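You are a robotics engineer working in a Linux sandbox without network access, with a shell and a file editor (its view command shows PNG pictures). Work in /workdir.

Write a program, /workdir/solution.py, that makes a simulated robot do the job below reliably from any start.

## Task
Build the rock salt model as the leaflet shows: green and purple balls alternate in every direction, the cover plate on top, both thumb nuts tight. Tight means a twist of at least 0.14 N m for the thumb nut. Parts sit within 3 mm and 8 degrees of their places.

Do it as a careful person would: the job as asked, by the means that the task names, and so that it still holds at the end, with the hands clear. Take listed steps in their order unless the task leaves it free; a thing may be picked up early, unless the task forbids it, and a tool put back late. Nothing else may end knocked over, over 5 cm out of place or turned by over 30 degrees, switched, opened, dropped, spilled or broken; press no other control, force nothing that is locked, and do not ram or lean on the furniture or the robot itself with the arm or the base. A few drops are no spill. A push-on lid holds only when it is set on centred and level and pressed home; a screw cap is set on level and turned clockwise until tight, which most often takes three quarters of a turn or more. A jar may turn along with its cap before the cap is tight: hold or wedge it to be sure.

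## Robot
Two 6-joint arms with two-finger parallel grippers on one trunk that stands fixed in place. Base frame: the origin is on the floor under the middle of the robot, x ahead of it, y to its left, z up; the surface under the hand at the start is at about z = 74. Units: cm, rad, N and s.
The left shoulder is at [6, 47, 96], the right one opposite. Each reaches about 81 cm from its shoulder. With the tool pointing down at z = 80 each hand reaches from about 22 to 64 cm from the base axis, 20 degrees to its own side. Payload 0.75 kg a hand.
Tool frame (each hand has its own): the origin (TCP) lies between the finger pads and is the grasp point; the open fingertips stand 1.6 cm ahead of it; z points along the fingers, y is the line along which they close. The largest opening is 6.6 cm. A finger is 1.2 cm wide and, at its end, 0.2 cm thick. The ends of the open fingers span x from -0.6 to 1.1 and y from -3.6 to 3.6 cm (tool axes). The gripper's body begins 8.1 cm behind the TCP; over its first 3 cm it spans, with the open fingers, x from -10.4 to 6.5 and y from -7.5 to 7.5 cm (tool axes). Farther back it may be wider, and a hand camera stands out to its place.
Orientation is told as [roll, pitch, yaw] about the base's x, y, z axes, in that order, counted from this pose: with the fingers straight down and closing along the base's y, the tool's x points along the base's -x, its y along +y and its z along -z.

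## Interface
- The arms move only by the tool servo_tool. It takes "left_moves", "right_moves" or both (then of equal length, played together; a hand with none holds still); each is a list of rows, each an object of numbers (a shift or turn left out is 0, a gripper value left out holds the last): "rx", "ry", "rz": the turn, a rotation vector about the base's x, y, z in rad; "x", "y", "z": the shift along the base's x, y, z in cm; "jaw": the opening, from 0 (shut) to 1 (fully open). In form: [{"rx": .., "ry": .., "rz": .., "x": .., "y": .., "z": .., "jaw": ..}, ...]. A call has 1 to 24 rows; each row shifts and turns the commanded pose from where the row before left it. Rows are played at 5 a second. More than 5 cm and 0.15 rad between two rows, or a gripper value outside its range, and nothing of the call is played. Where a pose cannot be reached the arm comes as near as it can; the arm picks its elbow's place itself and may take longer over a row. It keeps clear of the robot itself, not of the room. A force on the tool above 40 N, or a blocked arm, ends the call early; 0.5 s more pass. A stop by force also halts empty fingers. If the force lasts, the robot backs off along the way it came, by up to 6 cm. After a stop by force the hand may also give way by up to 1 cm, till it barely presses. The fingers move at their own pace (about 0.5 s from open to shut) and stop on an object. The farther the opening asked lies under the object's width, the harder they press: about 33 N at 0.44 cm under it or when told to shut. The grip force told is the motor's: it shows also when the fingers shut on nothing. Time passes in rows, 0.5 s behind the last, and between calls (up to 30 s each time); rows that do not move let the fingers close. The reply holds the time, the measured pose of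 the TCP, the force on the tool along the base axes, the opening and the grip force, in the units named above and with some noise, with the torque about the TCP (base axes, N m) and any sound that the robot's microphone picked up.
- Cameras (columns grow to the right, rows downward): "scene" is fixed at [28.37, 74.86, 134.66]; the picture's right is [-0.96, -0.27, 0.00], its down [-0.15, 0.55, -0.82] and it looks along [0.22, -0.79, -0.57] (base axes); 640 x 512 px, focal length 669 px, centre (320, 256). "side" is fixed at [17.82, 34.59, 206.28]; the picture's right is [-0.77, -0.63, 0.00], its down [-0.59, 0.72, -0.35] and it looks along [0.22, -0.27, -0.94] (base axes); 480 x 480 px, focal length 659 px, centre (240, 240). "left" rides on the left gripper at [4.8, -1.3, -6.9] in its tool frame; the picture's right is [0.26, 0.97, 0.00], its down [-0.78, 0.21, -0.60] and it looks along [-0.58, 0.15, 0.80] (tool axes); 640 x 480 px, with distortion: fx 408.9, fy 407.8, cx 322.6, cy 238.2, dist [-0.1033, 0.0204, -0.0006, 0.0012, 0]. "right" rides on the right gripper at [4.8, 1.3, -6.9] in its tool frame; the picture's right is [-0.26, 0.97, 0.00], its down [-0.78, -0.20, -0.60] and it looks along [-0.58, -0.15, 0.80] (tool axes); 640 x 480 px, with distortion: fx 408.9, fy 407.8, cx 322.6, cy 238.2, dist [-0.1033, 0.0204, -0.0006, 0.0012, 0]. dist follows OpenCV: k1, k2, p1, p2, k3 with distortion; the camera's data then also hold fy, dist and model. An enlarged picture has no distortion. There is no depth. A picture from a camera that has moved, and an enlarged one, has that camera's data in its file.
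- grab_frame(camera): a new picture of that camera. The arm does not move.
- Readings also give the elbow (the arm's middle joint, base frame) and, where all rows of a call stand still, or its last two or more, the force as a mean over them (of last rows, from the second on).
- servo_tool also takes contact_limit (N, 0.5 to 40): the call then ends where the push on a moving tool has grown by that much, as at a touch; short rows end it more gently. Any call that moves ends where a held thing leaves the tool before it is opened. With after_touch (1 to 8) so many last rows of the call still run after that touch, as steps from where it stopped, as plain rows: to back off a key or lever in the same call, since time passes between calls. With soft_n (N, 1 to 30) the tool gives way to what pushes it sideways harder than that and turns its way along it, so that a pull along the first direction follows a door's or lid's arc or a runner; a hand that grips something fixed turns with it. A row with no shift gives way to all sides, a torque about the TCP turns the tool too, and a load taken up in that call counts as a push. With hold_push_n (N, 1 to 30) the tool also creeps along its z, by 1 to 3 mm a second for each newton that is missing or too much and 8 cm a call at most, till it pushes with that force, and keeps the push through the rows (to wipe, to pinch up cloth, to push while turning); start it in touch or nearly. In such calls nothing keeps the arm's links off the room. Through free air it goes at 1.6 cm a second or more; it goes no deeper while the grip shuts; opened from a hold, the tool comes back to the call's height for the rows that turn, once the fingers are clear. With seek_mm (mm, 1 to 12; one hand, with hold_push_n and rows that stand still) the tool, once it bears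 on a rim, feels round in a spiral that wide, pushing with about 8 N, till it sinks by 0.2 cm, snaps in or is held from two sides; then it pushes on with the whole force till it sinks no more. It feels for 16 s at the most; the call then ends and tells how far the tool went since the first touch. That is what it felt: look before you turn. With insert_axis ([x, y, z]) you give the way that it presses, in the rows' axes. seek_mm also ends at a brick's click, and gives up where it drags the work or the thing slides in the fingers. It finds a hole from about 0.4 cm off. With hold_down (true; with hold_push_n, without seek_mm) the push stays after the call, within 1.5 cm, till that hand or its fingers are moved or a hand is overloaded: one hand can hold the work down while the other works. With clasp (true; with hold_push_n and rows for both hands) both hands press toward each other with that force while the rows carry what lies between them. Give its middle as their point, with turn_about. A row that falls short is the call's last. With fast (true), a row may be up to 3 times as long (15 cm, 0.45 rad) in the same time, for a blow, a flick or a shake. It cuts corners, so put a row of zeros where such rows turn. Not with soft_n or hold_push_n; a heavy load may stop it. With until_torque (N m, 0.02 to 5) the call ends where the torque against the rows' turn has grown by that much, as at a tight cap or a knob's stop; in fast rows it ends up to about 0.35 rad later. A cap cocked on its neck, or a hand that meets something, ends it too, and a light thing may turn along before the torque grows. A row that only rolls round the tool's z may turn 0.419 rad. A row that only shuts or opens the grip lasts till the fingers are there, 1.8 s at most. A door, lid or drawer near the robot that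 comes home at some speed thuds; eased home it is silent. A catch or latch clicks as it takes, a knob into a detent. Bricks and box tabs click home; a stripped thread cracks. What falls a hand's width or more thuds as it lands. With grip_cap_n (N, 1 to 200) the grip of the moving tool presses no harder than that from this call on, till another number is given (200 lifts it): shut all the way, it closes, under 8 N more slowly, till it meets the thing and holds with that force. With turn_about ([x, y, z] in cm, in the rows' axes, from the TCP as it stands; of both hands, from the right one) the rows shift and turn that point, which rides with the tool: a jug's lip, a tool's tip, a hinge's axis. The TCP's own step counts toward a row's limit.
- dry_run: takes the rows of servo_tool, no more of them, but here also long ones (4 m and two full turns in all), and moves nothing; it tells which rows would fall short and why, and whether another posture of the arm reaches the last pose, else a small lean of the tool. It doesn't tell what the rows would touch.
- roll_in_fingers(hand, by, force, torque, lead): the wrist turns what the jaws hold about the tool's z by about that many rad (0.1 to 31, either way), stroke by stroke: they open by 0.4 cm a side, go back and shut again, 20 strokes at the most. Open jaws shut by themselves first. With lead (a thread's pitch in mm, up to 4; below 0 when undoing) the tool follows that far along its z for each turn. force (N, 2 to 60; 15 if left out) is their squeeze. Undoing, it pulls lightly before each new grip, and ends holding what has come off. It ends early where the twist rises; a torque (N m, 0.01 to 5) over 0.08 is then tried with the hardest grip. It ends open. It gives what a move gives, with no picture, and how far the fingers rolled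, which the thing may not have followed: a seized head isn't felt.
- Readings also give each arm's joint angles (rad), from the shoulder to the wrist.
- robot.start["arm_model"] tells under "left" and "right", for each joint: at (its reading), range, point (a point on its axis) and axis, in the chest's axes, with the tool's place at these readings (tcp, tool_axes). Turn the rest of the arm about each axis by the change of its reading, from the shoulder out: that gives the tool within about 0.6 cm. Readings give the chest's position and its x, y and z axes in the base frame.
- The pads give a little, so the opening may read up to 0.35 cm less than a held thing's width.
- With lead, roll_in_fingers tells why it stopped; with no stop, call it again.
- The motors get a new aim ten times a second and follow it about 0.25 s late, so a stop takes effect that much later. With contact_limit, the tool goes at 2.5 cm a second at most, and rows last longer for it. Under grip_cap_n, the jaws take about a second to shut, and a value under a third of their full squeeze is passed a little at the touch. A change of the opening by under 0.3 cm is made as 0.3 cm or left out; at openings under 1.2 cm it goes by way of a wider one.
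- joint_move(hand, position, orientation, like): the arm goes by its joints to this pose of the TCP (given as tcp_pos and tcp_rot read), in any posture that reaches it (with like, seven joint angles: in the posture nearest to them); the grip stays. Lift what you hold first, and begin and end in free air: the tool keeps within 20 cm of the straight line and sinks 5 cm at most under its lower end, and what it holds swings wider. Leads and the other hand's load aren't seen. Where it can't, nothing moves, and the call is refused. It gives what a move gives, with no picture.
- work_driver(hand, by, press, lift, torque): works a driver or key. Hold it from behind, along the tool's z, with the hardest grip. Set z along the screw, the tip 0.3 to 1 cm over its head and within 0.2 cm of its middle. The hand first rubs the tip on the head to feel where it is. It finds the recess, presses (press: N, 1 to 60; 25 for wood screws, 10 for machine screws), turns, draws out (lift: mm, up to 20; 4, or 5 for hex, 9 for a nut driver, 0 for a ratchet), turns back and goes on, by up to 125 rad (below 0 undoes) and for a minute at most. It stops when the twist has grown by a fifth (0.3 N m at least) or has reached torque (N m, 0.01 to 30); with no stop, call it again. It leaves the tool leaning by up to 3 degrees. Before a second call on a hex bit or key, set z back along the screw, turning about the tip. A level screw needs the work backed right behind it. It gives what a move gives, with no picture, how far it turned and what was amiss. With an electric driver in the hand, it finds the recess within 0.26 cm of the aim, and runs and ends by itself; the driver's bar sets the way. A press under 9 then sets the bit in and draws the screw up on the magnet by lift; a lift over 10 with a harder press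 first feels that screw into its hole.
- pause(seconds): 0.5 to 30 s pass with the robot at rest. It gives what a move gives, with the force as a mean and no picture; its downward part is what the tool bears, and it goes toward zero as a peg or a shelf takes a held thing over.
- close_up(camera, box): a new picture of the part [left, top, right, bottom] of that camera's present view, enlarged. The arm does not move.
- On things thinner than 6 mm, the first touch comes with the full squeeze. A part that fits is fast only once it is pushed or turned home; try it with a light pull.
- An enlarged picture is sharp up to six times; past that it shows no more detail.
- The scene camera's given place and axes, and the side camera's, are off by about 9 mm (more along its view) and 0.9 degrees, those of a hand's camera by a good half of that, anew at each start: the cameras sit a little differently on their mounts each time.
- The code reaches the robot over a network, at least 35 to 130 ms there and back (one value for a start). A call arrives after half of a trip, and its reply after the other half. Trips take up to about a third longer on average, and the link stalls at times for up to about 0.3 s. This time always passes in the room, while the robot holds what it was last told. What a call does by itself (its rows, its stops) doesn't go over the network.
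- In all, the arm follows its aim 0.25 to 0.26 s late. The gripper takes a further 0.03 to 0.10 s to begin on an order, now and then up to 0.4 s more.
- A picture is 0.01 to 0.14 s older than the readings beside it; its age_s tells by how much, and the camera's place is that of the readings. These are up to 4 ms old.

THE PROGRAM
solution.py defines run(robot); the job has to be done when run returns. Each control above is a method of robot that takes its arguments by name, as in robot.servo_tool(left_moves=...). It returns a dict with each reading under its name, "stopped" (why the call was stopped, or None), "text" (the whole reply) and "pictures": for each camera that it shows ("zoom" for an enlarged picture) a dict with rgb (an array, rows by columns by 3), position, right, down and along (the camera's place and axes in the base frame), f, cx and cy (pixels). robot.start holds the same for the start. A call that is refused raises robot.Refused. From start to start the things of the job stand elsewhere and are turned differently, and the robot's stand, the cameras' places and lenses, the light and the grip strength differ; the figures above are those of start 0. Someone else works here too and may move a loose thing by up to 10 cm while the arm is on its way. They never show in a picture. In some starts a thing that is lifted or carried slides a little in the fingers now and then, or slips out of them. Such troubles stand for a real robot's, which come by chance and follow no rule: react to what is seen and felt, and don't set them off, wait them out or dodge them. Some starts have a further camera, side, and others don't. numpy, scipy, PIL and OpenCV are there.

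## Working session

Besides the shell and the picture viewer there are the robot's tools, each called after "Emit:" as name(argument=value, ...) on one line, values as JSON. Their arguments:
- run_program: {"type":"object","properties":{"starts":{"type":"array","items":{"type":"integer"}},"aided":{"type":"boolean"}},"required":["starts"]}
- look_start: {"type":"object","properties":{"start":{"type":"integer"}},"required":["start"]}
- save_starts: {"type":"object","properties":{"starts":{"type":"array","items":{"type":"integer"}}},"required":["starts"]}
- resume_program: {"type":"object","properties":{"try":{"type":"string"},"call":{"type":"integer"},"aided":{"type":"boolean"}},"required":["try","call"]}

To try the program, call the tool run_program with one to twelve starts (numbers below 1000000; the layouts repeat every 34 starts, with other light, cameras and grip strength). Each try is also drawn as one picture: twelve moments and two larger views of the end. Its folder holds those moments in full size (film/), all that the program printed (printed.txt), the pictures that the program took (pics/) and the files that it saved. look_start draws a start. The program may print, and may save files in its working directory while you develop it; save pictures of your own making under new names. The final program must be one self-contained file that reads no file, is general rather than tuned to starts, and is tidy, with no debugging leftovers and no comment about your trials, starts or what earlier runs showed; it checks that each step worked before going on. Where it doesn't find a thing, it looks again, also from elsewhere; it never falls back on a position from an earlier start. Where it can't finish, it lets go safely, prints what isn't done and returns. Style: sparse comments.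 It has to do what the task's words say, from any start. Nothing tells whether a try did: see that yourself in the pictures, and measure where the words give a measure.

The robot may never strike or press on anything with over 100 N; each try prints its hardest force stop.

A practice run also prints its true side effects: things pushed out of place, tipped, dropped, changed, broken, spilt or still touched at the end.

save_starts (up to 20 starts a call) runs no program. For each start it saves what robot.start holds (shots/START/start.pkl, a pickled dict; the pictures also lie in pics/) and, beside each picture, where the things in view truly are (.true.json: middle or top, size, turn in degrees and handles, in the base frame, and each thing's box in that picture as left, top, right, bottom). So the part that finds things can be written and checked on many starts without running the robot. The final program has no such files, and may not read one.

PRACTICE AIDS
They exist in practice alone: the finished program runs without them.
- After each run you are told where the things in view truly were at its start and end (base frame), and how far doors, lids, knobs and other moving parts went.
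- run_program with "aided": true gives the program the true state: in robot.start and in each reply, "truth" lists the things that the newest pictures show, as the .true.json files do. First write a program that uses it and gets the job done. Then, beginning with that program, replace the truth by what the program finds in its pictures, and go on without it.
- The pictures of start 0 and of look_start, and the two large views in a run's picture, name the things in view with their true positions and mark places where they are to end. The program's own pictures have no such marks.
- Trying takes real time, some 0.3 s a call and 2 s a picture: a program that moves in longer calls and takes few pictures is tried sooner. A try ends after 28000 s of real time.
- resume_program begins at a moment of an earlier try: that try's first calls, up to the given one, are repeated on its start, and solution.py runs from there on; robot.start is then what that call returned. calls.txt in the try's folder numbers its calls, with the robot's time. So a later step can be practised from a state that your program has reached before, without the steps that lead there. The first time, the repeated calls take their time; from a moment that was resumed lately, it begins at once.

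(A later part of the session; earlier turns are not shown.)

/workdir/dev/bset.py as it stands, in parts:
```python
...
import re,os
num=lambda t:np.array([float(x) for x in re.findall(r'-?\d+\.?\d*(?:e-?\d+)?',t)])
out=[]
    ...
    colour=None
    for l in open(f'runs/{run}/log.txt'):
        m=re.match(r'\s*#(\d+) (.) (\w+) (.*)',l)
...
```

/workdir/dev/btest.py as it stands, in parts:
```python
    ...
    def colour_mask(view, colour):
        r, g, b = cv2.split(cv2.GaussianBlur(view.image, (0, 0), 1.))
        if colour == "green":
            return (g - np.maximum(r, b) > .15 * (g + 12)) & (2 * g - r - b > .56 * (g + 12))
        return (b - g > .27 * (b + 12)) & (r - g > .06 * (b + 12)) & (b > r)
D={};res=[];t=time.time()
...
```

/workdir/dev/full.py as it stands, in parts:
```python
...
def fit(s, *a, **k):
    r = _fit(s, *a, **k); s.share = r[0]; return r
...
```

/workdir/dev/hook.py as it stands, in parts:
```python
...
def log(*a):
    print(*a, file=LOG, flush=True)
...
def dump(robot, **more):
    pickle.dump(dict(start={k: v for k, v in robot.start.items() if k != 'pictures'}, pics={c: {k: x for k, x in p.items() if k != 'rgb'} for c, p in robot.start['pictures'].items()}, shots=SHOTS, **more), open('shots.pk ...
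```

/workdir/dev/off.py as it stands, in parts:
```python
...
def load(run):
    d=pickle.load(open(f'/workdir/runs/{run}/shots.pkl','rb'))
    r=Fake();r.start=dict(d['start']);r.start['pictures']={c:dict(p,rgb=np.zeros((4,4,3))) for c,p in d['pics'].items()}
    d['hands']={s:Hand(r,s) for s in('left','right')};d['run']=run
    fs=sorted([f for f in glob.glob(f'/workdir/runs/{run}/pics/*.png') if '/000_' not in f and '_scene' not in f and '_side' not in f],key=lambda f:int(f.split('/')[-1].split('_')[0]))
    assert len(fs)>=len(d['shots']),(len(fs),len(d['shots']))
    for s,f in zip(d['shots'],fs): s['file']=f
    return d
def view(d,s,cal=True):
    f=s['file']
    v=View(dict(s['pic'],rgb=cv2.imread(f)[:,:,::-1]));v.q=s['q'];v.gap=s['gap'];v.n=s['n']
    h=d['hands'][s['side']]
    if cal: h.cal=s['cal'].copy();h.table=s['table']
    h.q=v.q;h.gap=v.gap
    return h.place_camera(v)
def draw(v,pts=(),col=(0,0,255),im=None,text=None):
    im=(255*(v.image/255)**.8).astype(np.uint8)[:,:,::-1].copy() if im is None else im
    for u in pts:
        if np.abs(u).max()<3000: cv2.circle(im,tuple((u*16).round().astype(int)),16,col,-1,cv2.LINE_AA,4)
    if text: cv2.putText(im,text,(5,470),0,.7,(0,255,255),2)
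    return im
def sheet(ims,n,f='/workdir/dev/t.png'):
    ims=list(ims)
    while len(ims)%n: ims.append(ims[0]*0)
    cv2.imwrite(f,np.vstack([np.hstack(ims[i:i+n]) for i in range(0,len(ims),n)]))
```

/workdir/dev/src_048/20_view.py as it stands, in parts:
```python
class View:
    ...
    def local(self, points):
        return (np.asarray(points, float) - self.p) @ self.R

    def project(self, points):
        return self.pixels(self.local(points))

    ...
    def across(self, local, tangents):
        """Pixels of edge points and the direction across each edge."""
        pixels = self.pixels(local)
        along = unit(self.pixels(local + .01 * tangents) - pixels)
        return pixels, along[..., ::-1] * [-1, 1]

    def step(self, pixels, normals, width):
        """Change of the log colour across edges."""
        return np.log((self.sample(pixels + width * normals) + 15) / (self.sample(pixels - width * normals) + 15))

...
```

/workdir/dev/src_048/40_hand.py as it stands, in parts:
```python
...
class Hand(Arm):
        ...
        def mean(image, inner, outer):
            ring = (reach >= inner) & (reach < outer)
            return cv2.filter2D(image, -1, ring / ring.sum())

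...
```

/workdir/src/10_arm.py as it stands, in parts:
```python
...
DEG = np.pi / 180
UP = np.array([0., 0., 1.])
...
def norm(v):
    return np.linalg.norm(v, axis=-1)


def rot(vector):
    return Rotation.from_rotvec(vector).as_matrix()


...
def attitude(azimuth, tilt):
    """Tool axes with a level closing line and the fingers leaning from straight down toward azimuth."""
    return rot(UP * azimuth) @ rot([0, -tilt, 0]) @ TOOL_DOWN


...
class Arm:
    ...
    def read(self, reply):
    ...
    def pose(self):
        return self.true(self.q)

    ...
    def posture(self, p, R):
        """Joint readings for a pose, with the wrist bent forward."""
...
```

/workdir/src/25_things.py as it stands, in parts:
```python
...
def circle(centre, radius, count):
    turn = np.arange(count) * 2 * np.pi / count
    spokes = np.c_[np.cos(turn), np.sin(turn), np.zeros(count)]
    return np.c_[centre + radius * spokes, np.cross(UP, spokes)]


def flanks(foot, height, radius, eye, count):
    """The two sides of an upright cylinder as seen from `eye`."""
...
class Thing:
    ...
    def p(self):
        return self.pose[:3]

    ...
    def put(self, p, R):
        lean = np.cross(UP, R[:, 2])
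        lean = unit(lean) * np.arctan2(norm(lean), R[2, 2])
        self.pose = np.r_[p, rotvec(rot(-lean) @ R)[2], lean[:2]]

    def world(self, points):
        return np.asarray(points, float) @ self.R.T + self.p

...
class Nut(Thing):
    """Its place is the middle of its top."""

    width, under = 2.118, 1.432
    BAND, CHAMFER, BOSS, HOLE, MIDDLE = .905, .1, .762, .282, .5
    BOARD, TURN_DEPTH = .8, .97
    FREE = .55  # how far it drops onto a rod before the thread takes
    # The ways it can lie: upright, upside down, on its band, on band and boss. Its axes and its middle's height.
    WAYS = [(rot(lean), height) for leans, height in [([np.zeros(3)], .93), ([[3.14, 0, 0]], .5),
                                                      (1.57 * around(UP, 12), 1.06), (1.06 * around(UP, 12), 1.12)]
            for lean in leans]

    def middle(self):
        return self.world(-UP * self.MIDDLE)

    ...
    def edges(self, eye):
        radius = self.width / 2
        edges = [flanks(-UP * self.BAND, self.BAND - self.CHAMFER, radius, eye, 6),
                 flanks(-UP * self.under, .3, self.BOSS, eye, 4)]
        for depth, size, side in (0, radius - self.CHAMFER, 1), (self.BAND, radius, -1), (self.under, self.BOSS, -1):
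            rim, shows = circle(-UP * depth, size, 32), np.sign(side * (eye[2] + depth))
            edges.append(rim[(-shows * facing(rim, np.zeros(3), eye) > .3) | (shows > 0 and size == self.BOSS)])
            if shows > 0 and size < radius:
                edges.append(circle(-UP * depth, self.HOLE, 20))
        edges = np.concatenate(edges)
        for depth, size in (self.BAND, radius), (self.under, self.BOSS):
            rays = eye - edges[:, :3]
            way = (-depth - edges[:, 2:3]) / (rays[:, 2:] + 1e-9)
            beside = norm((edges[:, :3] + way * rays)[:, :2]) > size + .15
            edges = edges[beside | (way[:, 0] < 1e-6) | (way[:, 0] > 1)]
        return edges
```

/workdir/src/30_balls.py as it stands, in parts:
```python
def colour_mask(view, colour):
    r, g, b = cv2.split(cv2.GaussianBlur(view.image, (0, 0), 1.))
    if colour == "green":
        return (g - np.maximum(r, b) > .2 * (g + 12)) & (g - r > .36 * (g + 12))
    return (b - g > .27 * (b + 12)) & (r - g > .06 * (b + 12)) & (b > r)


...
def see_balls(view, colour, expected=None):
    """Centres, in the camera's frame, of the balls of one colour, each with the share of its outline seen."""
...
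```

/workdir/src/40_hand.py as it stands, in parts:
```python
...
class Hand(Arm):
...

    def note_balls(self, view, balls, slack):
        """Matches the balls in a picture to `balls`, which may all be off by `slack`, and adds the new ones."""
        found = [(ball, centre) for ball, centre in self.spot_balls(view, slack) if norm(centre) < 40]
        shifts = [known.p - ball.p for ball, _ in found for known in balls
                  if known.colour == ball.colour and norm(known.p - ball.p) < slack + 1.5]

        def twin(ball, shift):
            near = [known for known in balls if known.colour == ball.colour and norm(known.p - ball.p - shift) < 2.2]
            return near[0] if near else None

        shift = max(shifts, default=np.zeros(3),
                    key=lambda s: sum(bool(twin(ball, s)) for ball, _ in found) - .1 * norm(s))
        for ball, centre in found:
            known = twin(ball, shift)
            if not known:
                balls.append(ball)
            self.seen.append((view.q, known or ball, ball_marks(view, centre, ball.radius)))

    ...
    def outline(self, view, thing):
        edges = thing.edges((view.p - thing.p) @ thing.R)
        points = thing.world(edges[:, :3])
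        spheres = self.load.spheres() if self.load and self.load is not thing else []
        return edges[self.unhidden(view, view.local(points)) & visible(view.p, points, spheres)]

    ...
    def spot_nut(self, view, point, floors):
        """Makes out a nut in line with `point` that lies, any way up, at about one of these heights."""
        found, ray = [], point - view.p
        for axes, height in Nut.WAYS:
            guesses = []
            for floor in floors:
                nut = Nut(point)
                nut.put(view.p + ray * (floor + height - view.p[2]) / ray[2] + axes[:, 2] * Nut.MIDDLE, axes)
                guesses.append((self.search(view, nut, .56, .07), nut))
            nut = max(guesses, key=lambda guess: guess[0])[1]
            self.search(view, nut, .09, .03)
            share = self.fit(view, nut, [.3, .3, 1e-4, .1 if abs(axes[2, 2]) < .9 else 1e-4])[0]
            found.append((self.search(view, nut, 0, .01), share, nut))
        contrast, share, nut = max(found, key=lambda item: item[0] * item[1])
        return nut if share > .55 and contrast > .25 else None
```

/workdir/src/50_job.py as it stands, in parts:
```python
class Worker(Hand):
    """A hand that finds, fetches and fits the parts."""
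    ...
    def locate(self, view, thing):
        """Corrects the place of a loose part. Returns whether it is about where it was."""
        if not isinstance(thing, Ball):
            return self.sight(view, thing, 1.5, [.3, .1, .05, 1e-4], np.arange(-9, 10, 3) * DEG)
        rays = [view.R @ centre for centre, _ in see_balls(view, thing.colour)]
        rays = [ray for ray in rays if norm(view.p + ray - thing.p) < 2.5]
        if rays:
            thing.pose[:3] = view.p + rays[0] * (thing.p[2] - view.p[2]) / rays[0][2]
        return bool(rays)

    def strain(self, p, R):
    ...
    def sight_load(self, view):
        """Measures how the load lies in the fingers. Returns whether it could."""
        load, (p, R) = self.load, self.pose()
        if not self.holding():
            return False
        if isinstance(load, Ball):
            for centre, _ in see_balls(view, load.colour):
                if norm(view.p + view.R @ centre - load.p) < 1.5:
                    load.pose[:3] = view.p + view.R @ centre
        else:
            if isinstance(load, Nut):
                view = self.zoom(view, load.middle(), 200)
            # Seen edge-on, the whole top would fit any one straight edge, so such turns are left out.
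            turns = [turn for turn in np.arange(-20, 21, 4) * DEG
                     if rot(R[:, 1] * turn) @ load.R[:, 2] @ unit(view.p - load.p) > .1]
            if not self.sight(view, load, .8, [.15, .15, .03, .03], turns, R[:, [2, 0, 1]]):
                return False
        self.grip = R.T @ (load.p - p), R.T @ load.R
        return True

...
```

View /workdir/dev/t.png

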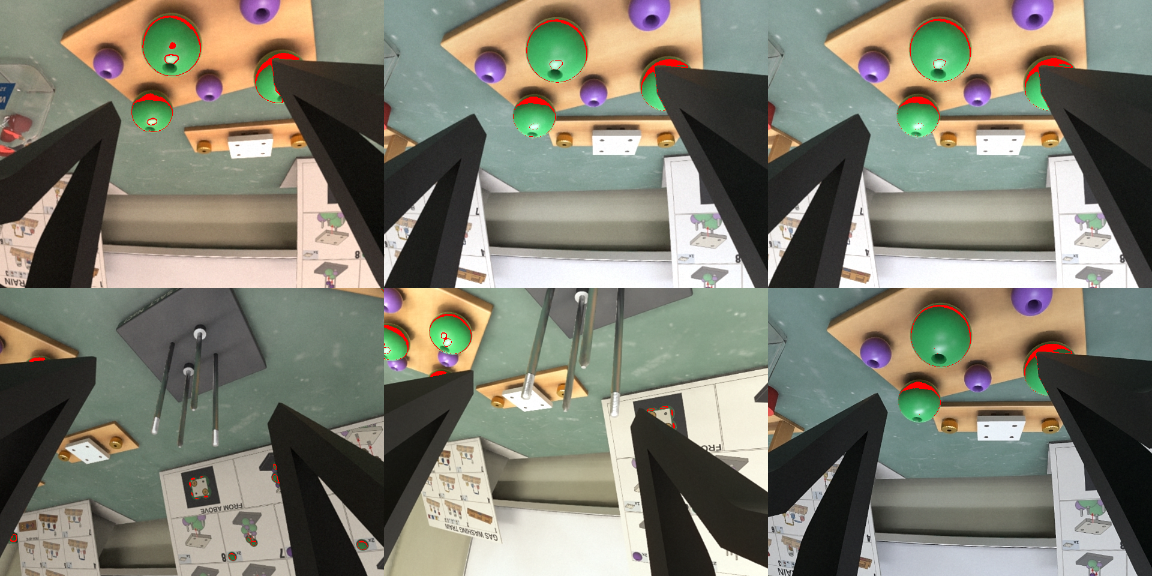

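```bash
cd /workdir; python3 - <<'E'
import re
s=open('src/30_balls.py').read()
s=s.replace("return (g - np.maximum(r, b) > .2 * (g + 12)) & (g - r > .36 * (g + 12))","return (g - np.maximum(r, b) > .15 * (g + 12)) & (2 * g - r - b > .56 * (g + 12))")
open('src/30_balls.py','w').write(s)
s=open('src/50_job.py').read()
s=s.replace("""        rays = [view.R @ centre for centre, _ in see_balls(view, thing.colour)]
        rays = [ray for ray in rays if norm(view.p + ray - thing.p) < 2.5]
        if rays:
            thing.pose[:3] = view.p + rays[0] * (thing.p[2] - view.p[2]) / rays[0][2]
        return bool(rays)
""","""        place = self.sight_ball(view, thing, 2.5)
        if place is not None:
            thing.pose[:3] = view.p + (place - view.p) * (self.table + thing.rest - view.p[2]) / (place - view.p)[2]
        return place is not None
""")
s=s.replace("""            for centre, _ in see_balls(view, load.colour):
                if norm(view.p + view.R @ centre - load.p) < 1.5:
                    load.pose[:3] = view.p + view.R @ centre
        else:
""","""            place = self.sight_ball(view, load, 1.5)
            load.pose[:3] = load.p if place is None else place
        else:
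""")
open('src/50_job.py','w').write(s)
s=open('src/40_hand.py').read()
s=s.replace("""    def note_balls(self""","""    def sight_ball(self, view, ball, slack):
        \"\"\"Where a ball is that is about where it was, or None.\"\"\"
        places = [view.p + view.R @ centre for centre, _ in see_balls(view, ball.colour, view.local(ball.p))]
        return next((place for place in places if norm(place - ball.p) < slack), None)

    def note_balls(self""")
open('src/40_hand.py','w').write(s)
E
for r in 302 305 311; do echo == $r; awk '/CHECK r mark/{f=1} f||/DROP/' runs/050_start$r/log.txt | grep -vE "sight_stand True|sight_load True" | sed -e 's/T\[/[/g; s/, /,/g; s/  */ /g; s/array//g' | cut -c1-130 | head -48; done
```

```text
== 302
DROP [ 36.38 -23.89 94.12] [([54.8,-6.2,75.0],-66.0,90),([62.2,-24.6,75.5],91.0,0)]
DROP [ 35.86 -23.83 93.68] [([54.8,-6.2,75.0],-66.0,90),([32.2,-2.8,74.7],-140.0,0)]
#415 CHECK r mark ()
#415 CHECK r add_nut ((1,1),)
#415 r scan 
 #420 r spot_nut (([55.16,-8.35,75.48]),93,-157) [54.8,-6.2,75.0] y-66 t90
 #422 r locate True [54.92 -8.48 75.35] [54.8,-6.2,75.0] y-66 t90
 #427 r locate True [54.93 -8.41 75.33] [54.8,-6.2,75.0] y-66 t90
 #429 r pick True (98,45) gap 1.38
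#429 r set_down (([ 31.23,-13.03, 76.79]),'(12,24)')
 #430 STOP stopped in row 6 (right hand): the held thing left the tool; the commanded pose is now the measured one
#431 r scan 
 #436 r spot_nut (([32.96,-4.18,75.09]),0,50) [32.2,-2.8,74.7] y-140 t0
 #436 r plan nut (1,1) [32.96 -4.18 75.59] (29,39) (44,39)
 #438 r locate True [32.98 -4.18 75.61] [32.2,-2.8,74.7] y-140 t0
 #442 r locate True [32.95 -4.2 75.63] [32.2,-2.8,74.7] y-140 t0
 #444 r pick True (29,39) gap 2.00
 #468 r thread True
DONE [([60.6,-1.3,75.1],96.0,90),([53.2,2.7,87.9],-124.0,0)]
#471 CHECK r add_nut ((-1,-1),)
#471 r scan 
 #478 r spot_nut (([61.22,-3.51,75.33]),59,-9) [60.6,-1.3,75.1] y96 t90
 #480 r locate False [61.64 -3.59 75.59] [60.6,-1.3,75.1] y96 t90
 #480 r pick False (68,45) gap 3.59
#480 r scan 
 #487 r spot_nut (([61.18,-3.56,75.37]),91,175) [60.6,-1.3,75.1] y96 t90
 #489 r locate True [60.8 -3.51 75.36] [60.6,-1.3,75.1] y96 t90
 #494 r locate True [60.82 -3.56 75.36] [60.6,-1.3,75.1] y96 t90
 #496 r pick True (68,45) gap 1.38
#496 r set_down (([ 30.99,-13.15, 76.76]),'(12,45)')
 #497 STOP stopped in row 6 (right hand): the held thing left the tool; the commanded pose is now the measured one
#498 r scan 
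 #505 r spot_nut (([63.67,-3.39,74.63]),180,-90) [62.9,-1.2,74.7] y84 t180
 #507 r locate False [63.67 -3.39 74.13] [67.5,-6.3,74.7] y93 t178
 #507 r pick False (47,45) gap 3.62
#507 r scan 
 #516 r spot_nut (([ 68.58,-10.14, 75.52]),180,-89) [68.6,-7.5,74.7] y95 t180
 #518 r locate True [ 68.65 -10.11 74.64] [68.6,-7.5,74.7] y95 t180
 #522 r locate False [ 68.65 -10.11 74.64] [68.6,-7.5,74.7] y95 t180
 #524 r locate True [68.96 -9.98 74.48] [68.6,-7.5,74.7] y95 t180
 #529 r locate False [68.96 -9.98 74.48] [68.6,-7.5,74.7] y95 t180
 #531 r locate True [ 69. -10. 74.44] [68.6,-7.5,74.7] y95 t180
 #537 r locate True [69.26 -9.83 74.3 ] [68.6,-7.5,74.7] y95 t180
 #538 r pick False (30,45) gap 3.62
#538 r scan 
 #548 r spot_nut (([69.25,-9.84,74.63]),180,-90) [68.6,-7.5,74.7] y95 t180
 #550 r locate True [69.03 -9.97 74.39] [68.6,-7.5,74.7] y95 t180
 #555 r locate True [69.27 -9.83 74.28] [68.6,-7.5,74.7] y95 t180
== 305
DROP [ 48.37 -24.96 93.82] [([59.2,-9.6,74.7],-23.0,0),([66.2,-27.5,75.5],82.0,0)]
DROP [ 48.22 -25.13 92.81] [([59.2,-9.6,74.7],-23.0,0),([27.5,-12.5,75.1],86.0,90)]
#421 CHECK r mark ()
#421 CHECK r add_nut ((1,1),)
#421 r scan 
 #426 r spot_nut (([59.9 ,-9.34,74.85]),0,24) [59.2,-9.6,74.7] y-23 t0
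 #426 r plan nut (1,1) [59.9 -9.34 75.35] (59,42) (46,42)
 #428 r locate True [59.83 -9.26 75.45] [59.2,-9.6,74.7] y-23 t0
 #432 r locate True [59.8 -9.29 75.48] [59.2,-9.6,74.7] y-23 t0
 #434 r pick True (59,42) gap 2.00
 #448 r thread True
DONE [([53.2,2.7,87.9],-36.0,0),([27.5,-12.5,75.1],86.0,90)]
#451 CHECK r add_nut ((-1,-1),)
#451 r scan 
#472 CHECK l add_nut ((-1,-1),)
#472 l scan 
 #483 l spot_nut (([ 27.73,-12.35, 75.06]),91,176) [27.5,-12.5,75.1] y86 t90
 #485 l locate False [ 27.23 -12.31 75.06] [27.5,-12.5,75.1] y86 t90
 #485 l pick False (-19,45) gap 3.76
#485 l scan 
 #496 l spot_nut (([ 27.71,-12.36, 75.05]),90,176) [27.5,-12.5,75.1] y86 t90
 #498 l locate False [ 27.21 -12.33 75.04] [27.5,-12.5,75.1] y86 t90
 #498 l pick False (-19,45) gap 3.76
#498 l scan 
#519 CHECK r add_nut ((-1,-1),)
#519 r scan 
 #538 r spot_nut (([ 27.84,-12.33, 75.09]),90,174) [27.5,-12.5,75.1] y86 t90
 #540 r locate False [ 27.34 -12.29 75.08] [27.5,-12.5,75.1] y86 t90
 #540 r pick False (-2,45) gap 3.60
#540 r scan 
 #559 r spot_nut (([ 27.82,-12.32, 75.09]),90,175) [27.5,-12.5,75.1] y86 t90
 #561 r locate False [ 27.33 -12.28 75.09] [27.5,-12.5,75.1] y86 t90
 #561 r pick False (-2,45) gap 3.60
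#561 r scan 
 #580 r spot_nut (([ 27.81,-12.33, 75.07]),90,174) [27.5,-12.5,75.1] y86 t90
 #582 r locate False [ 27.31 -12.28 75.07] [27.5,-12.5,75.1] y86 t90
 #582 r pick False (-2,45) gap 3.60
#582 r scan 
 #601 r spot_nut (([ 27.84,-12.34, 75.08]),91,175) [27.5,-12.5,75.1] y86 t90
 #603 r locate False [ 27.34 -12.3 75.08] [27.5,-12.5,75.1] y86 t90
 #603 r pick False (-2,45) gap 3.60
#603 r scan 
 #622 r spot_nut (([ 27.82,-12.31, 75.09]),90,174) [27.5,-12.5,75.1] y86 t90
 #624 r locate False [ 27.33 -12.26 75.09] [27.5,-12.5,75.1] y86 t90
 #624 r pick False (-2,45) gap 3.60
#624 r scan 
 #643 r spot_nut (([ 27.83,-12.35, 75.09]),90,174) [27.5,-12.5,75.1] y86 t90
 #645 r locate False [ 27.33 -12.3 75.09] [27.5,-12.5,75.1] y86 t90
== 311
DROP [ 43.06 -25.62 93.76] [([58.7,-6.0,74.7],48.0,0),([65.5,-26.3,75.5],113.0,0)]
DROP [ 42.78 -25.57 93.57] [([58.7,-6.0,74.7],48.0,0),([33.4,-3.1,74.7],134.0,0)]
#409 CHECK r mark ()
#409 CHECK r add_nut ((1,1),)
#409 r scan 
 #414 r spot_nut (([59.99,-8. ,75. ]),0,58) [58.7,-6.0,74.7] y48 t0
 #414 r plan nut (1,1) [59.99 -8. 75.5 ] (59,39) (44,39)
 #416 r locate True [60.01 -8. 75.56] [58.7,-6.0,74.7] y48 t0
 #420 r locate True [60.04 -8.03 75.55] [58.7,-6.0,74.7] y48 t0
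 #422 r locate True [59.99 -8.05 75.56] [58.7,-6.0,74.7] y48 t0
 #427 r locate True [60.02 -8.04 75.55] [58.7,-6.0,74.7] y48 t0
 #429 r locate True [60. -8.01 75.6 ] [58.7,-6.0,74.7] y48 t0
 #435 r locate True [60.01 -8.07 75.54] [58.7,-6.0,74.7] y48 t0
 #436 r pick False (59,39) gap 3.59
#436 r scan 
 #441 r spot_nut (([60. ,-8.03,75.01]),0,75) [58.7,-6.0,74.7] y48 t0
 #441 r plan nut (1,1) [60. -8.03 75.51] (59,39) (44,39)
 #443 r locate True [60.02 -7.99 75.56] [58.7,-6.0,74.7] y48 t0
 #447 r locate True [60. -8.03 75.58] [58.7,-6.0,74.7] y48 t0
 #449 r locate True [59.97 -8.01 75.57] [58.7,-6.0,74.7] y48 t0
 #454 r locate True [60.02 -8.02 75.55] [58.7,-6.0,74.7] y48 t0
 #456 r locate True [59.97 -8.01 75.59] [58.7,-6.0,74.7] y48 t0
 #461 r locate True [60.02 -8.02 75.55] [58.7,-6.0,74.7] y48 t0
 #462 r pick False (59,39) gap 3.59
#462 r scan 
 #467 r spot_nut (([59.98,-8.02,75.01]),0,47) [58.7,-6.0,74.7] y48 t0
 #467 r plan nut (1,1) [59.98 -8.02 75.51] (59,39) (44,39)
 #469 r locate True [60.02 -8.01 75.56] [58.7,-6.0,74.7] y48 t0
 #473 r locate True [60.05 -8.01 75.57] [58.7,-6.0,74.7] y48 t0
 #475 r locate True [60. -8.03 75.57] [58.7,-6.0,74.7] y48 t0
 #480 r locate True [60.02 -8.04 75.58] [58.7,-6.0,74.7] y48 t0
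 #482 r locate True [59.99 -8.02 75.57] [58.7,-6.0,74.7] y48 t0
 #487 r locate True [60.01 -8.02 75.59] [58.7,-6.0,74.7] y48 t0
 #488 r pick False (59,39) gap 3.59
#488 r scan 
 #493 r spot_nut (([59.97,-8.02,74.99]),0,56) [58.7,-6.0,74.7] y48 t0
 #493 r plan nut (1,1) [59.97 -8.02 75.49] (59,39) (44,39)
 #495 r locate True [60.03 -8. 75.57] [58.7,-6.0,74.7] y48 t0
 #499 r locate True [60.02 -8.05 75.55] [58.7,-6.0,74.7] y48 t0
 #501 r locate True [60.01 -8.02 75.58] [58.7,-6.0,74.7] y48 t0
 #506 r locate True [60.01 -8.03 75.56] [58.7,-6.0,74.7] y48 t0
 #508 r locate True [59.98 -8.03 75.58] [58.7,-6.0,74.7] y48 t0
 #513 r locate True [60.02 -8.04 75.59] [58.7,-6.0,74.7] y48 t0
 #514 r pick False (59,39) gap 3.59
#514 r scan 
 #519 r spot_nut (([59.98,-8.02,74.99]),0,55) [58.7,-6.0,74.7] y48 t0
 #519 r plan nut (1,1) [59.98 -8.02 75.49] (59,39) (44,39)
 #521 r locate True [60.02 -8.01 75.54] [58.7,-6.0,74.7] y48 t0
```

```bash
cd /workdir; for r in 320 323 314 326; do echo == $r; awk '/CHECK r mark/{f=1} f||/DROP/' runs/050_start$r/log.txt | grep -vE "sight_stand True|sight_load True|locate True|scan" | sed -e 's/T\[/[/g; s/, /,/g; s/  */ /g; s/array//g' | cut -c1-110 | head -18; done
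cat > dev/q11.py <<'E'
exec(open('/workdir/dev/off.py').read())
ims=[]
for run,ns in (('050_start305',(485,540)),('050_start302',(427,480,494,522))):
    d=load(run)
    for s in d['shots']:
        if s['n'] in ns:
            v=view(d,s); ims.append(cv2.resize(draw(v,text=str(s['n'])),None,fx=.6,fy=.6))
sheet(ims,3)
E
python3 dev/q11.py
```

```text
== 320
DROP [ 42.2 -24.97 93.72] [([55.8,-8.7,74.7],-77.0,180),([65.5,-27.8,75.5],105.0,0)]
DROP [ 41.88 -24.69 92.99] [([55.8,-8.7,74.7],-77.0,180),([32.9,-2.9,75.1],130.0,90)]
#404 CHECK r mark ()
#404 CHECK r add_nut ((1,1),)
 #411 r spot_nut (([ 55.12,-10.22, 75.34]),180,-89) [55.8,-8.7,74.7] y-77 t180
 #417 r locate False [ 55.66 -11.08 74.73] [55.8,-8.7,74.7] y-77 t180
 #423 r locate False [ 55.8 -10.7 74.46] [55.8,-8.7,74.7] y-77 t180
 #430 r locate False [ 55.81 -10.51 74.34] [55.8,-8.7,74.7] y-77 t180
 #431 r pick False (96,45) gap 3.60
 #438 r spot_nut (([ 55.17,-10.2 , 75.35]),180,-89) [55.8,-8.7,74.7] y-77 t180
 #440 r locate False [ 55.17 -10.2 74.85] [55.8,-8.7,74.7] y-77 t180
 #440 r pick False (96,45) gap 3.60
 #447 r spot_nut (([55.78,-9.85,74.41]),180,-90) [55.8,-8.7,74.7] y-77 t180
 #455 r pick True (86,45) gap 1.98
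#455 r set_down (([ 30.13,-11.98, 76.09]),'(-56,25)')
 #466 r spot_nut (([32.91,-3.81,75.17]),90,-154) [32.9,-2.9,75.1] y130 t90
 #475 r pick True (28,45) gap 2.01
#475 r set_down (([ 30.29,-12.42, 76.19]),'(-46,24)')
== 323
DROP [ 40.79 -25.2 93.68] [([59.7,-11.4,75.5],-23.0,0),([62.9,-23.0,75.5],95.0,0)]
DROP [ 40.67 -25.37 92.83] [([59.6,-11.3,75.5],-23.0,0),([37.2,-22.5,74.7],-4.0,180)]
#434 CHECK r mark ()
#434 CHECK r add_nut ((1,1),)
 #439 r spot_nut (([ 59.51,-11.43, 75.65]),0,83) [59.6,-11.3,75.5] y-23 t0
 #439 r plan nut (1,1) [ 59.51 -11.43 76.15] (50,39) (46,39)
 #448 r pick True (50,39) gap 1.97
 #463 r thread True
DONE [([53.2,2.7,87.9],-27.0,0),([37.2,-22.5,74.7],-4.0,180)]
#466 CHECK r add_nut ((-1,-1),)
 #485 r spot_nut (([ 36.91,-22.6 , 74.82]),0,27) [37.2,-22.5,74.7] y-4 t180
 #485 r plan nut (-1,-1) [ 36.91 -22.6 75.32] (-70,26) (46,26)
 #488 r locate False [ 36.91 -22.6 75.32] [33.4,-18.1,74.7] y-4 t180
 #488 r pick False (-70,26) gap 3.58
 #508 r spot_nut (([ 30.33,-15.79, 75.24]),180,-89) [31.0,-15.3,74.7] y-3 t180
 #510 r locate False [ 30.33 -15.79 74.74] [31.0,-15.3,74.7] y-3 t180
 #510 r pick False (92,45) gap 3.58
 #529 r spot_nut (([ 30.32,-15.81, 75.28]),180,-89) [31.0,-15.3,74.7] y-3 t180
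== 314
DROP [ 40.12 -25.35 93.91] [([58.6,-12.2,75.1],-25.0,90),([59.1,-32.3,75.5],84.0,0)]
DROP [ 39.76 -25.64 92.91] [([58.6,-12.2,75.1],-25.0,90),([29.7,-9.8,74.7],99.0,180)]
#427 CHECK r mark ()
#427 CHECK r add_nut ((1,1),)
 #432 r spot_nut (([ 58.87,-12.05, 75.35]),89,-116) [58.6,-12.2,75.1] y-25 t90
 #440 r pick True (63,45) gap 1.99
#440 r set_down (([ 31.34,-12.88, 76.33]),'(174,24)')
 #452 r spot_nut (([30.09,-9.63,74.53]),180,-90) [29.7,-9.8,74.7] y99 t180
 #461 r pick True (97,45) gap 1.99
#461 r set_down (([ 29.41,-11.79, 76.14]),'(-45,25)')
 #473 r spot_nut (([ 30.38,-12.83, 74.97]),0,83) [29.4,-12.8,76.4] y55 t92
 #473 r plan nut (1,1) [ 30.38 -12.83 75.47] (20,42) (46,42)
 #482 r pick True (20,42) gap 1.99
 #497 r thread True
DONE [([53.2,2.7,87.9],-37.0,0),([22.0,12.6,75.1],97.0,90)]
#500 CHECK r add_nut ((-1,-1),)
#521 CHECK l add_nut ((-1,-1),)
#542 CHECK r add_nut ((-1,-1),)
== 326
DROP [ 40.93 -26.87 94.03] [([57.9,-9.0,75.9],-134.0,58),([58.1,-23.6,75.5],89.0,0)]
DROP [ 40.33 -27.04 93.13] [([57.9,-9.0,75.9],-134.0,58),([34.5,-5.6,74.7],-162.0,180)]
#410 CHECK r mark ()
#410 CHECK r add_nut ((1,1),)
 #415 r spot_nut (([ 58.1 ,-10.16, 75.93]),59,144) [57.9,-9.0,75.9] y-134 t58
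 #425 r locate False [57.76 -9.92 76.23] [58.9,-4.9,74.7] y104 t0
 #425 r pick False (55,35) gap 3.59
 #430 r spot_nut (([59.36,-6.18,74.85]),0,27) [58.9,-4.9,74.7] y104 t0
 #430 r plan nut (1,1) [59.36 -6.18 75.35] (70,42) (45,42)
 #450 r pick False (70,42) gap 3.59
 #455 r spot_nut (([59.4 ,-6.19,74.86]),0,49) [58.9,-4.9,74.7] y104 t0
 #455 r plan nut (1,1) [59.4 -6.19 75.36] (70,42) (45,42)
 #479 r pick False (70,42) gap 3.59
 #484 r spot_nut (([59.36,-6.17,74.84]),0,41) [58.9,-4.9,74.7] y104 t0
 #484 r plan nut (1,1) [59.36 -6.17 75.34] (70,42) (45,42)
 #505 r pick False (70,42) gap 3.59
 #510 r spot_nut (([59.36,-6.18,74.85]),0,39) [58.9,-4.9,74.7] y104 t0
 #510 r plan nut (1,1) [59.36 -6.18 75.35] (70,42) (45,42)
```

View /workdir/dev/t.png

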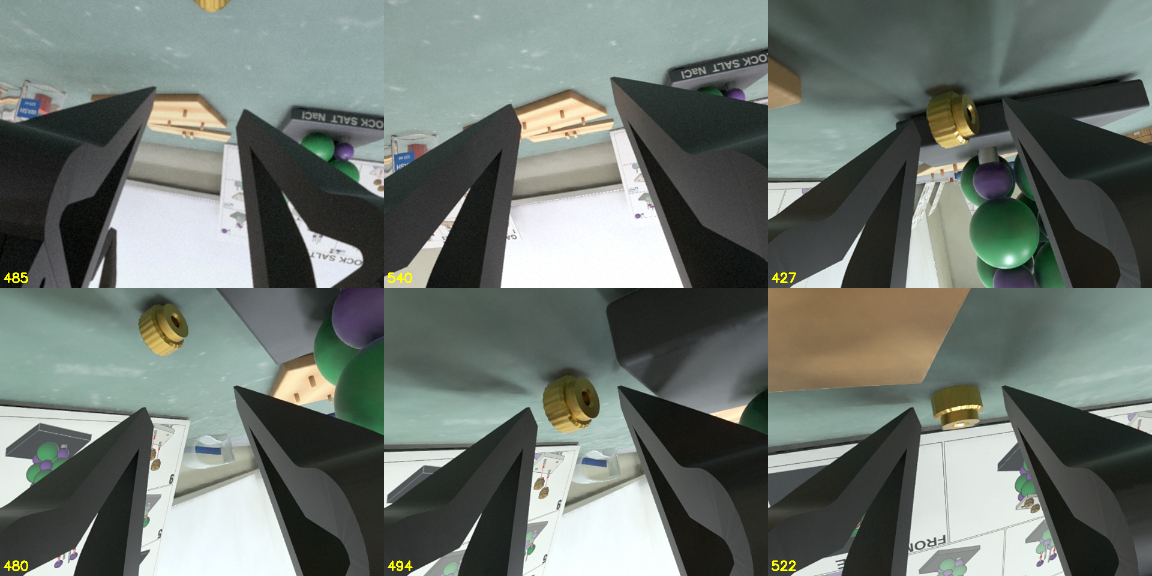

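```bash
cd /workdir; cat > dev/q12.py <<'E'
exec(open('/workdir/dev/off.py').read())
d=load('050_start305')
for s in d['shots']:
    if s['n'] in (485,540):
        v=view(d,s); h=d['hands'][s['side']]; p,R=h.pose(); print(s['n'],p+R@Worker.TIP,R[:,2],h.q)
        R=attitude((-19 if s['n']==485 else -2)*DEG,45*DEG); g=np.array([27.8,-12.3,79]); print(h.posture(g-R@Worker.TIP,R), h.shoulder)
print(h.limits.T)
E
python3 dev/q12.py; grep -n "^539\|^540\|^ *539" runs/050_start305/calls.txt | cut -c1-300; grep -c "left the tool" runs/04[89]*/log.txt runs/026*/log.txt runs/050*/log.txt | grep -v ":0"; grep -h -B3 "left the tool" runs/048*/log.txt runs/026*/log.txt| cut -c1-120
```

```text
485 [ 27.75 -11.95  80.58] [ 0.68 -0.23 -0.7 ] [ 1.43  0.93  1.08 -0.89  0.95  1.55]
[ 1.43  0.97  1.06 -0.88  0.93  1.58] [ 5.99 46.99 96.  ]
540 [ 27.81 -12.52  80.57] [ 0.72 -0.04 -0.7 ] [ 1.38  0.44  2.07 -1.15  0.93  2.23]
[ 1.37  0.47  2.08 -1.18  0.88  2.3 ] [  5.99 -47.01  96.  ]
[[-3.05 -1.82  0.03 -3.05 -1.83 -3.05]
 [ 3.05  1.22  3.11  3.05  2.2   3.05]]
539:539 826.2 s servo_tool
540:540 826.3 s grab_frame
runs/048_start222/log.txt:1
runs/049_start302/log.txt:1
runs/026_start113/log.txt:2
runs/050_start302/log.txt:2
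runs/050_start320/log.txt:1
  #1031 r locate True [ 66.16 -11.72  76.37] T[67.1, -12.7, 75.5] y87 t0
  #1036 r locate True [ 66.14 -11.7   76.4 ] T[67.1, -12.7, 75.5] y87 t0
  #1038 r pick True [-0.09 -0.13 -0.01] gap 1.98
  #1039 STOP stopped in row 7 (right hand): the held thing left the tool; the commanded pose is now the measured one
--
  #724 r plan thumb nut (-1, -1) [ 66.37 -10.95  76.24] (29,43) (47,43)
  #726 r locate True [ 66.3  -11.02  76.28] T[66.1, -12.3, 75.5] y86 t0
  #732 r locate True [ 66.27 -11.03  76.25] T[66.1, -12.3, 75.5] y86 t0
  #734 STOP stopped in row 5 (right hand): the held thing left the tool; the commanded pose is now the measured one
--
  #740 r plan thumb nut (-1, -1) [ 65.65 -10.89  76.24] (29,42) (47,42)
  #742 r locate True [ 65.61 -10.94  76.27] T[65.4, -12.2, 75.5] y85 t0
  #746 r locate True [ 65.62 -10.94  76.25] T[65.4, -12.2, 75.5] y85 t0
  #748 STOP stopped in row 5 (right hand): the held thing left the tool; the commanded pose is now the measured one
```

```bash
cd /workdir; cat > dev/nset.py <<'E'
exec(open('/workdir/dev/off.py').read())
import re,os
num=lambda t:np.array([float(x) for x in re.findall(r'-?\d+\.?\d*(?:e-?\d+)?',t)])
out=[]
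for run in sorted(os.listdir('runs')):
    if run[:3] < '050': continue
    d=load(run); byn={s['n']:(i,s) for i,s in enumerate(d['shots'])}
    for l in open(f'runs/{run}/log.txt'):
        m=re.match(r'\s*#(\d+) (.) spot_nut (.*) T\[(.*?)\] y(-?\d+) t(\d+)',l)
        if m and m[3]!='None':
            n=int(m[1]); g=num(m[3]); T=num(m[4]); key=(run,tuple(T.round(0)))
            if sum(o['key']==key for o in out)<2:
                out.append(dict(key=key,run=run,i=byn[n][0],n=n,got=g,T=T,tilt=int(m[6])))
pickle.dump(out,open('dev/nset.pkl','wb')); print(len(out))
ims=[]
for o in out:
    if o['tilt']>170:
        d=load(o['run']); v=view(d,d['shots'][o['i']]); h=d['hands'][d['shots'][o['i']]['side']]
        n=Nut(o['got'][:3]); R=rot([o['got'][3]*DEG,0,0]); n.put(o['got'][:3]+R[:,2]*.5,R)
        im=draw(v,v.project(n.world(h.outline(v,n)[:,:3])),text='%d %.2f'%(o['n'],o['got'][2]-h.table)); ims.append(cv2.resize(im[90:480,0:480+30],None,fx=.55,fy=.55))
sheet(ims,5)
E
python3 dev/nset.py
```

```text
51
```

View /workdir/dev/t.png

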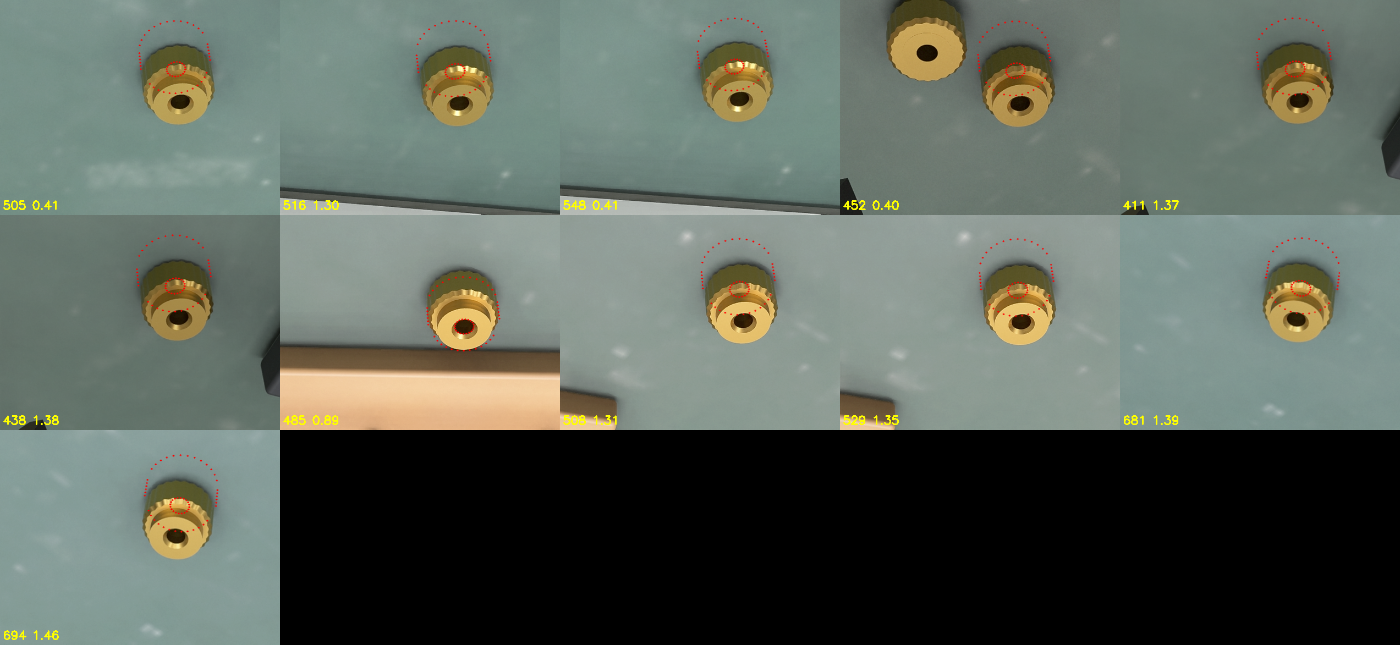

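```bash
cd /workdir; cat > dev/ntest.py <<'E'
exec(open('/workdir/dev/off.py').read())
S=pickle.load(open('dev/nset.pkl','rb'));D={};ims=[];t0=time.time();bad=0
for o in S:
    if len(sys.argv)>1 and not eval(sys.argv[1]): continue
    d=D.setdefault(o['run'],None) or load(o['run']); D[o['run']]=d
    s=d['shots'][o['i']]; v=view(d,s); h=d['hands'][s['side']]
    floors=h.table+np.array([0,.8,1.7]); ray=o['got'][:3]-v.p; pt=v.p+ray*(floors.mean()+1-v.p[2])/ray[2]
    n=h.spot_nut(v,pt,floors)
    tilt=n and np.arccos(n.R[2,2])/DEG
    dz=n and n.world([0,0,-.716])[2]-h.table-(o['T'][2]-74)
    wrong=not n or abs(tilt-o['tilt'])>20 or abs(dz)>.35; bad+=wrong
    if wrong or len(sys.argv)>2:
        print(o['run'][-3:],o['n'],o['tilt'],n and (round(tilt),round(dz,2)))
        if n:
            c=v.project(n.middle()).astype(int); im=draw(v,v.project(n.world(h.outline(v,n)[:,:3])))
            im=cv2.copyMakeBorder(im,130,130,130,130,0)[c[1]:c[1]+260,c[0]:c[0]+260].copy(); cv2.putText(im,'%d %.2f'%(o['n'],dz),(3,20),0,.6,(0,255,255),2); ims.append(im)
print('bad',bad,time.time()-t0)
if ims: sheet(ims[:10],5)
E
python3 dev/ntest.py
```

```text
302 478 90 (59, np.float64(-0.13))
302 487 90 (90, np.float64(0.55))
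302 516 180 (180, np.float64(0.81))
302 752 0 (90, np.float64(-11.96))
302 1060 90 (0, np.float64(0.38))
314 473 92 (0, np.float64(-1.77))
320 411 180 (180, np.float64(0.88))
320 438 180 (180, np.float64(0.91))
323 485 180 (180, np.float64(0.88))
323 508 180 (180, np.float64(0.85))
323 529 180 (180, np.float64(0.87))
326 681 180 (180, np.float64(0.87))
326 694 180 (180, np.float64(0.95))
bad 13 20.73013710975647
```

View /workdir/dev/t.png

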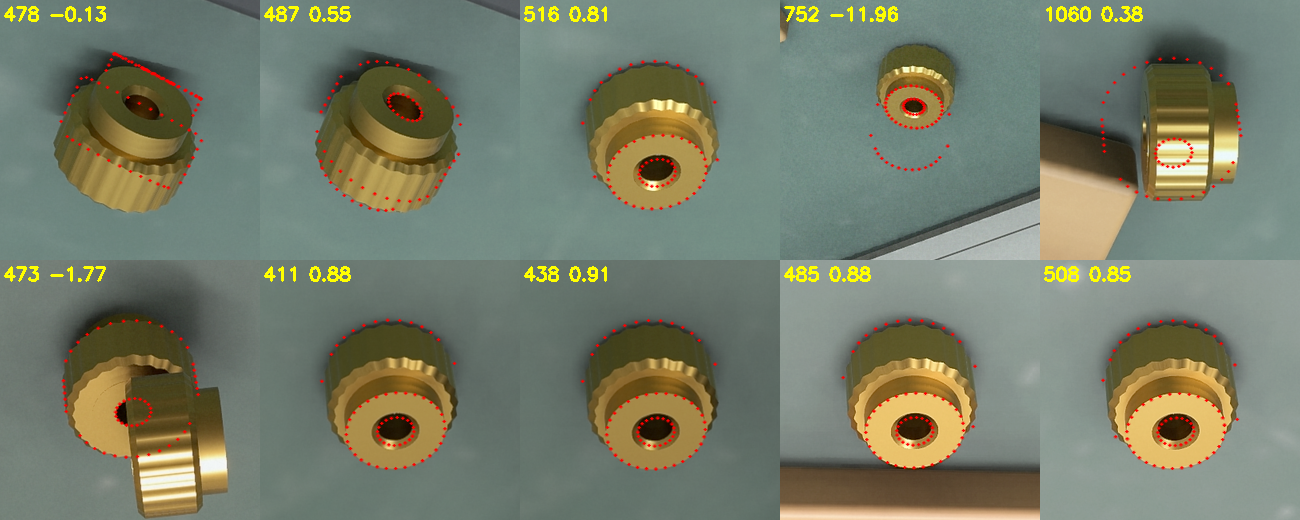

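```bash
cd /workdir; python3 - <<'E'
s=open('src/25_things.py').read()
s=s.replace("""    BAND, CHAMFER, BOSS, HOLE, MIDDLE = .905, .1, .762, .282, .5
""","""    BAND, CHAMFER, BOSS, HOLE, COUNTERSINK, MIDDLE = .905, .1, .762, .282, .39, .5
""")
s=s.replace("""        edges = [flanks(-UP * self.BAND, self.BAND - self.CHAMFER, radius, eye, 6),
                 flanks(-UP * self.under, .3, self.BOSS, eye, 4)]
""","""        edges = [flanks(-UP * self.under, .3, self.BOSS, eye, 4)]
""")
s=s.replace("edges.append(circle(-UP * depth, self.HOLE, 20))","edges.append(circle(-UP * depth, self.COUNTERSINK if depth else self.HOLE, 20))")
s=s.replace("""(way[:, 0] > 1)]
        return edges
""","""(way[:, 0] > 1)]
        return np.r_[edges, flanks(-UP * self.BAND, self.BAND - self.CHAMFER, radius, eye, 6)]
""")
open('src/25_things.py','w').write(s)
E
python3 dev/ntest.py "o['n'] not in (752,473)"
```

```text
302 420 90 (91, np.float64(0.56))
302 505 180 (180, np.float64(0.66))
302 516 180 (180, np.float64(0.71))
302 548 180 (180, np.float64(0.71))
302 1060 90 None
320 411 180 (180, np.float64(0.74))
320 438 180 (180, np.float64(0.77))
323 485 180 (180, np.float64(0.69))
323 508 180 (180, np.float64(0.69))
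323 529 180 (180, np.float64(0.69))
326 681 180 (180, np.float64(0.66))
326 694 180 (180, np.float64(0.8))
bad 12 20.79421877861023
```

```bash
cd /workdir; cat > dev/nfit.py <<'E'
# radii of the nut's circles seen in inverted nuts whose height is known
exec(open('/workdir/dev/off.py').read())
S=pickle.load(open('dev/nset.pkl','rb'))
for o in S:
    if o['tilt']<170: continue
    d=load(o['run']); s=d['shots'][o['i']]; v=view(d,s); h=d['hands'][s['side']]
    n=h.spot_nut(v,o['got'][:3],[h.table])
    n.pose[:3]=v.p+(n.p-v.p)*(h.table-v.p[2])/(n.p-v.p)[2]
    h.fit(v,n,[.3,1e-4,1e-4,1e-4])
    out=[]
    for depth,rs in ((n.under,np.arange(.2,.5,.005)),(n.under,np.arange(.65,.9,.005))):
        sc=[]
        for r in rs:
            e=circle(-UP*depth,r,40); sc.append(norm(v.step(*v.across(v.local(n.world(e[:,:3])),e[:,3:]@n.R.T@v.R),1)).mean())
        out.append(rs[np.argmax(sc)])
    eye=(v.p-n.p)@n.R; rs=np.arange(.95,1.2,.005); sc=[]
    for r in rs:
        e=flanks(-UP*n.BAND,.7,r,eye,6); sc.append(norm(v.step(*v.across(v.local(n.world(e[:,:3])),e[:,3:]@n.R.T@v.R),1)).mean())
    print(o['n'],np.round(out+[rs[np.argmax(sc)]],3))
E
python3 dev/nfit.py
```

```text
505 [0.2  0.8  1.06]
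516 [0.21 0.79 1.06]
548 [0.2  0.8  1.06]
452 [0.38 0.8  1.06]
411 [0.21 0.79 1.05]
438 [0.23 0.79 1.05]
485 [0.38 0.81 1.06]
508 [0.38 0.8  1.06]
529 [0.38 0.8  1.06]
681 [0.2  0.8  1.06]
694 [0.37 0.8  1.05]
```

```bash
cd /workdir; sed -i 's/= .905, .1, .762, .282, .39, .5/= .905, .1, .8, .282, .38, .5/' src/25_things.py; python3 dev/ntest.py "o['n'] not in (752,473)"; sed -i 's/guesses.append((self.search(view, nut, .56, .07), nut))/guesses.append((self.search(view, nut, .8, .08), nut))/' src/40_hand.py;  python3 dev/ntest.py "o['n'] not in (752,473)"
```

```text
302 548 180 (180, np.float64(0.46))
302 1035 90 (0, np.float64(-0.4))
302 1060 90 (0, np.float64(0.38))
320 411 180 (180, np.float64(0.49))
320 438 180 (180, np.float64(0.48))
320 466 90 (63, np.float64(0.64))
bad 6 19.670117616653442
302 1035 90 (0, np.float64(-0.4))
320 438 180 (180, np.float64(0.48))
323 529 180 (180, np.float64(0.42))
bad 3 23.677324771881104
```

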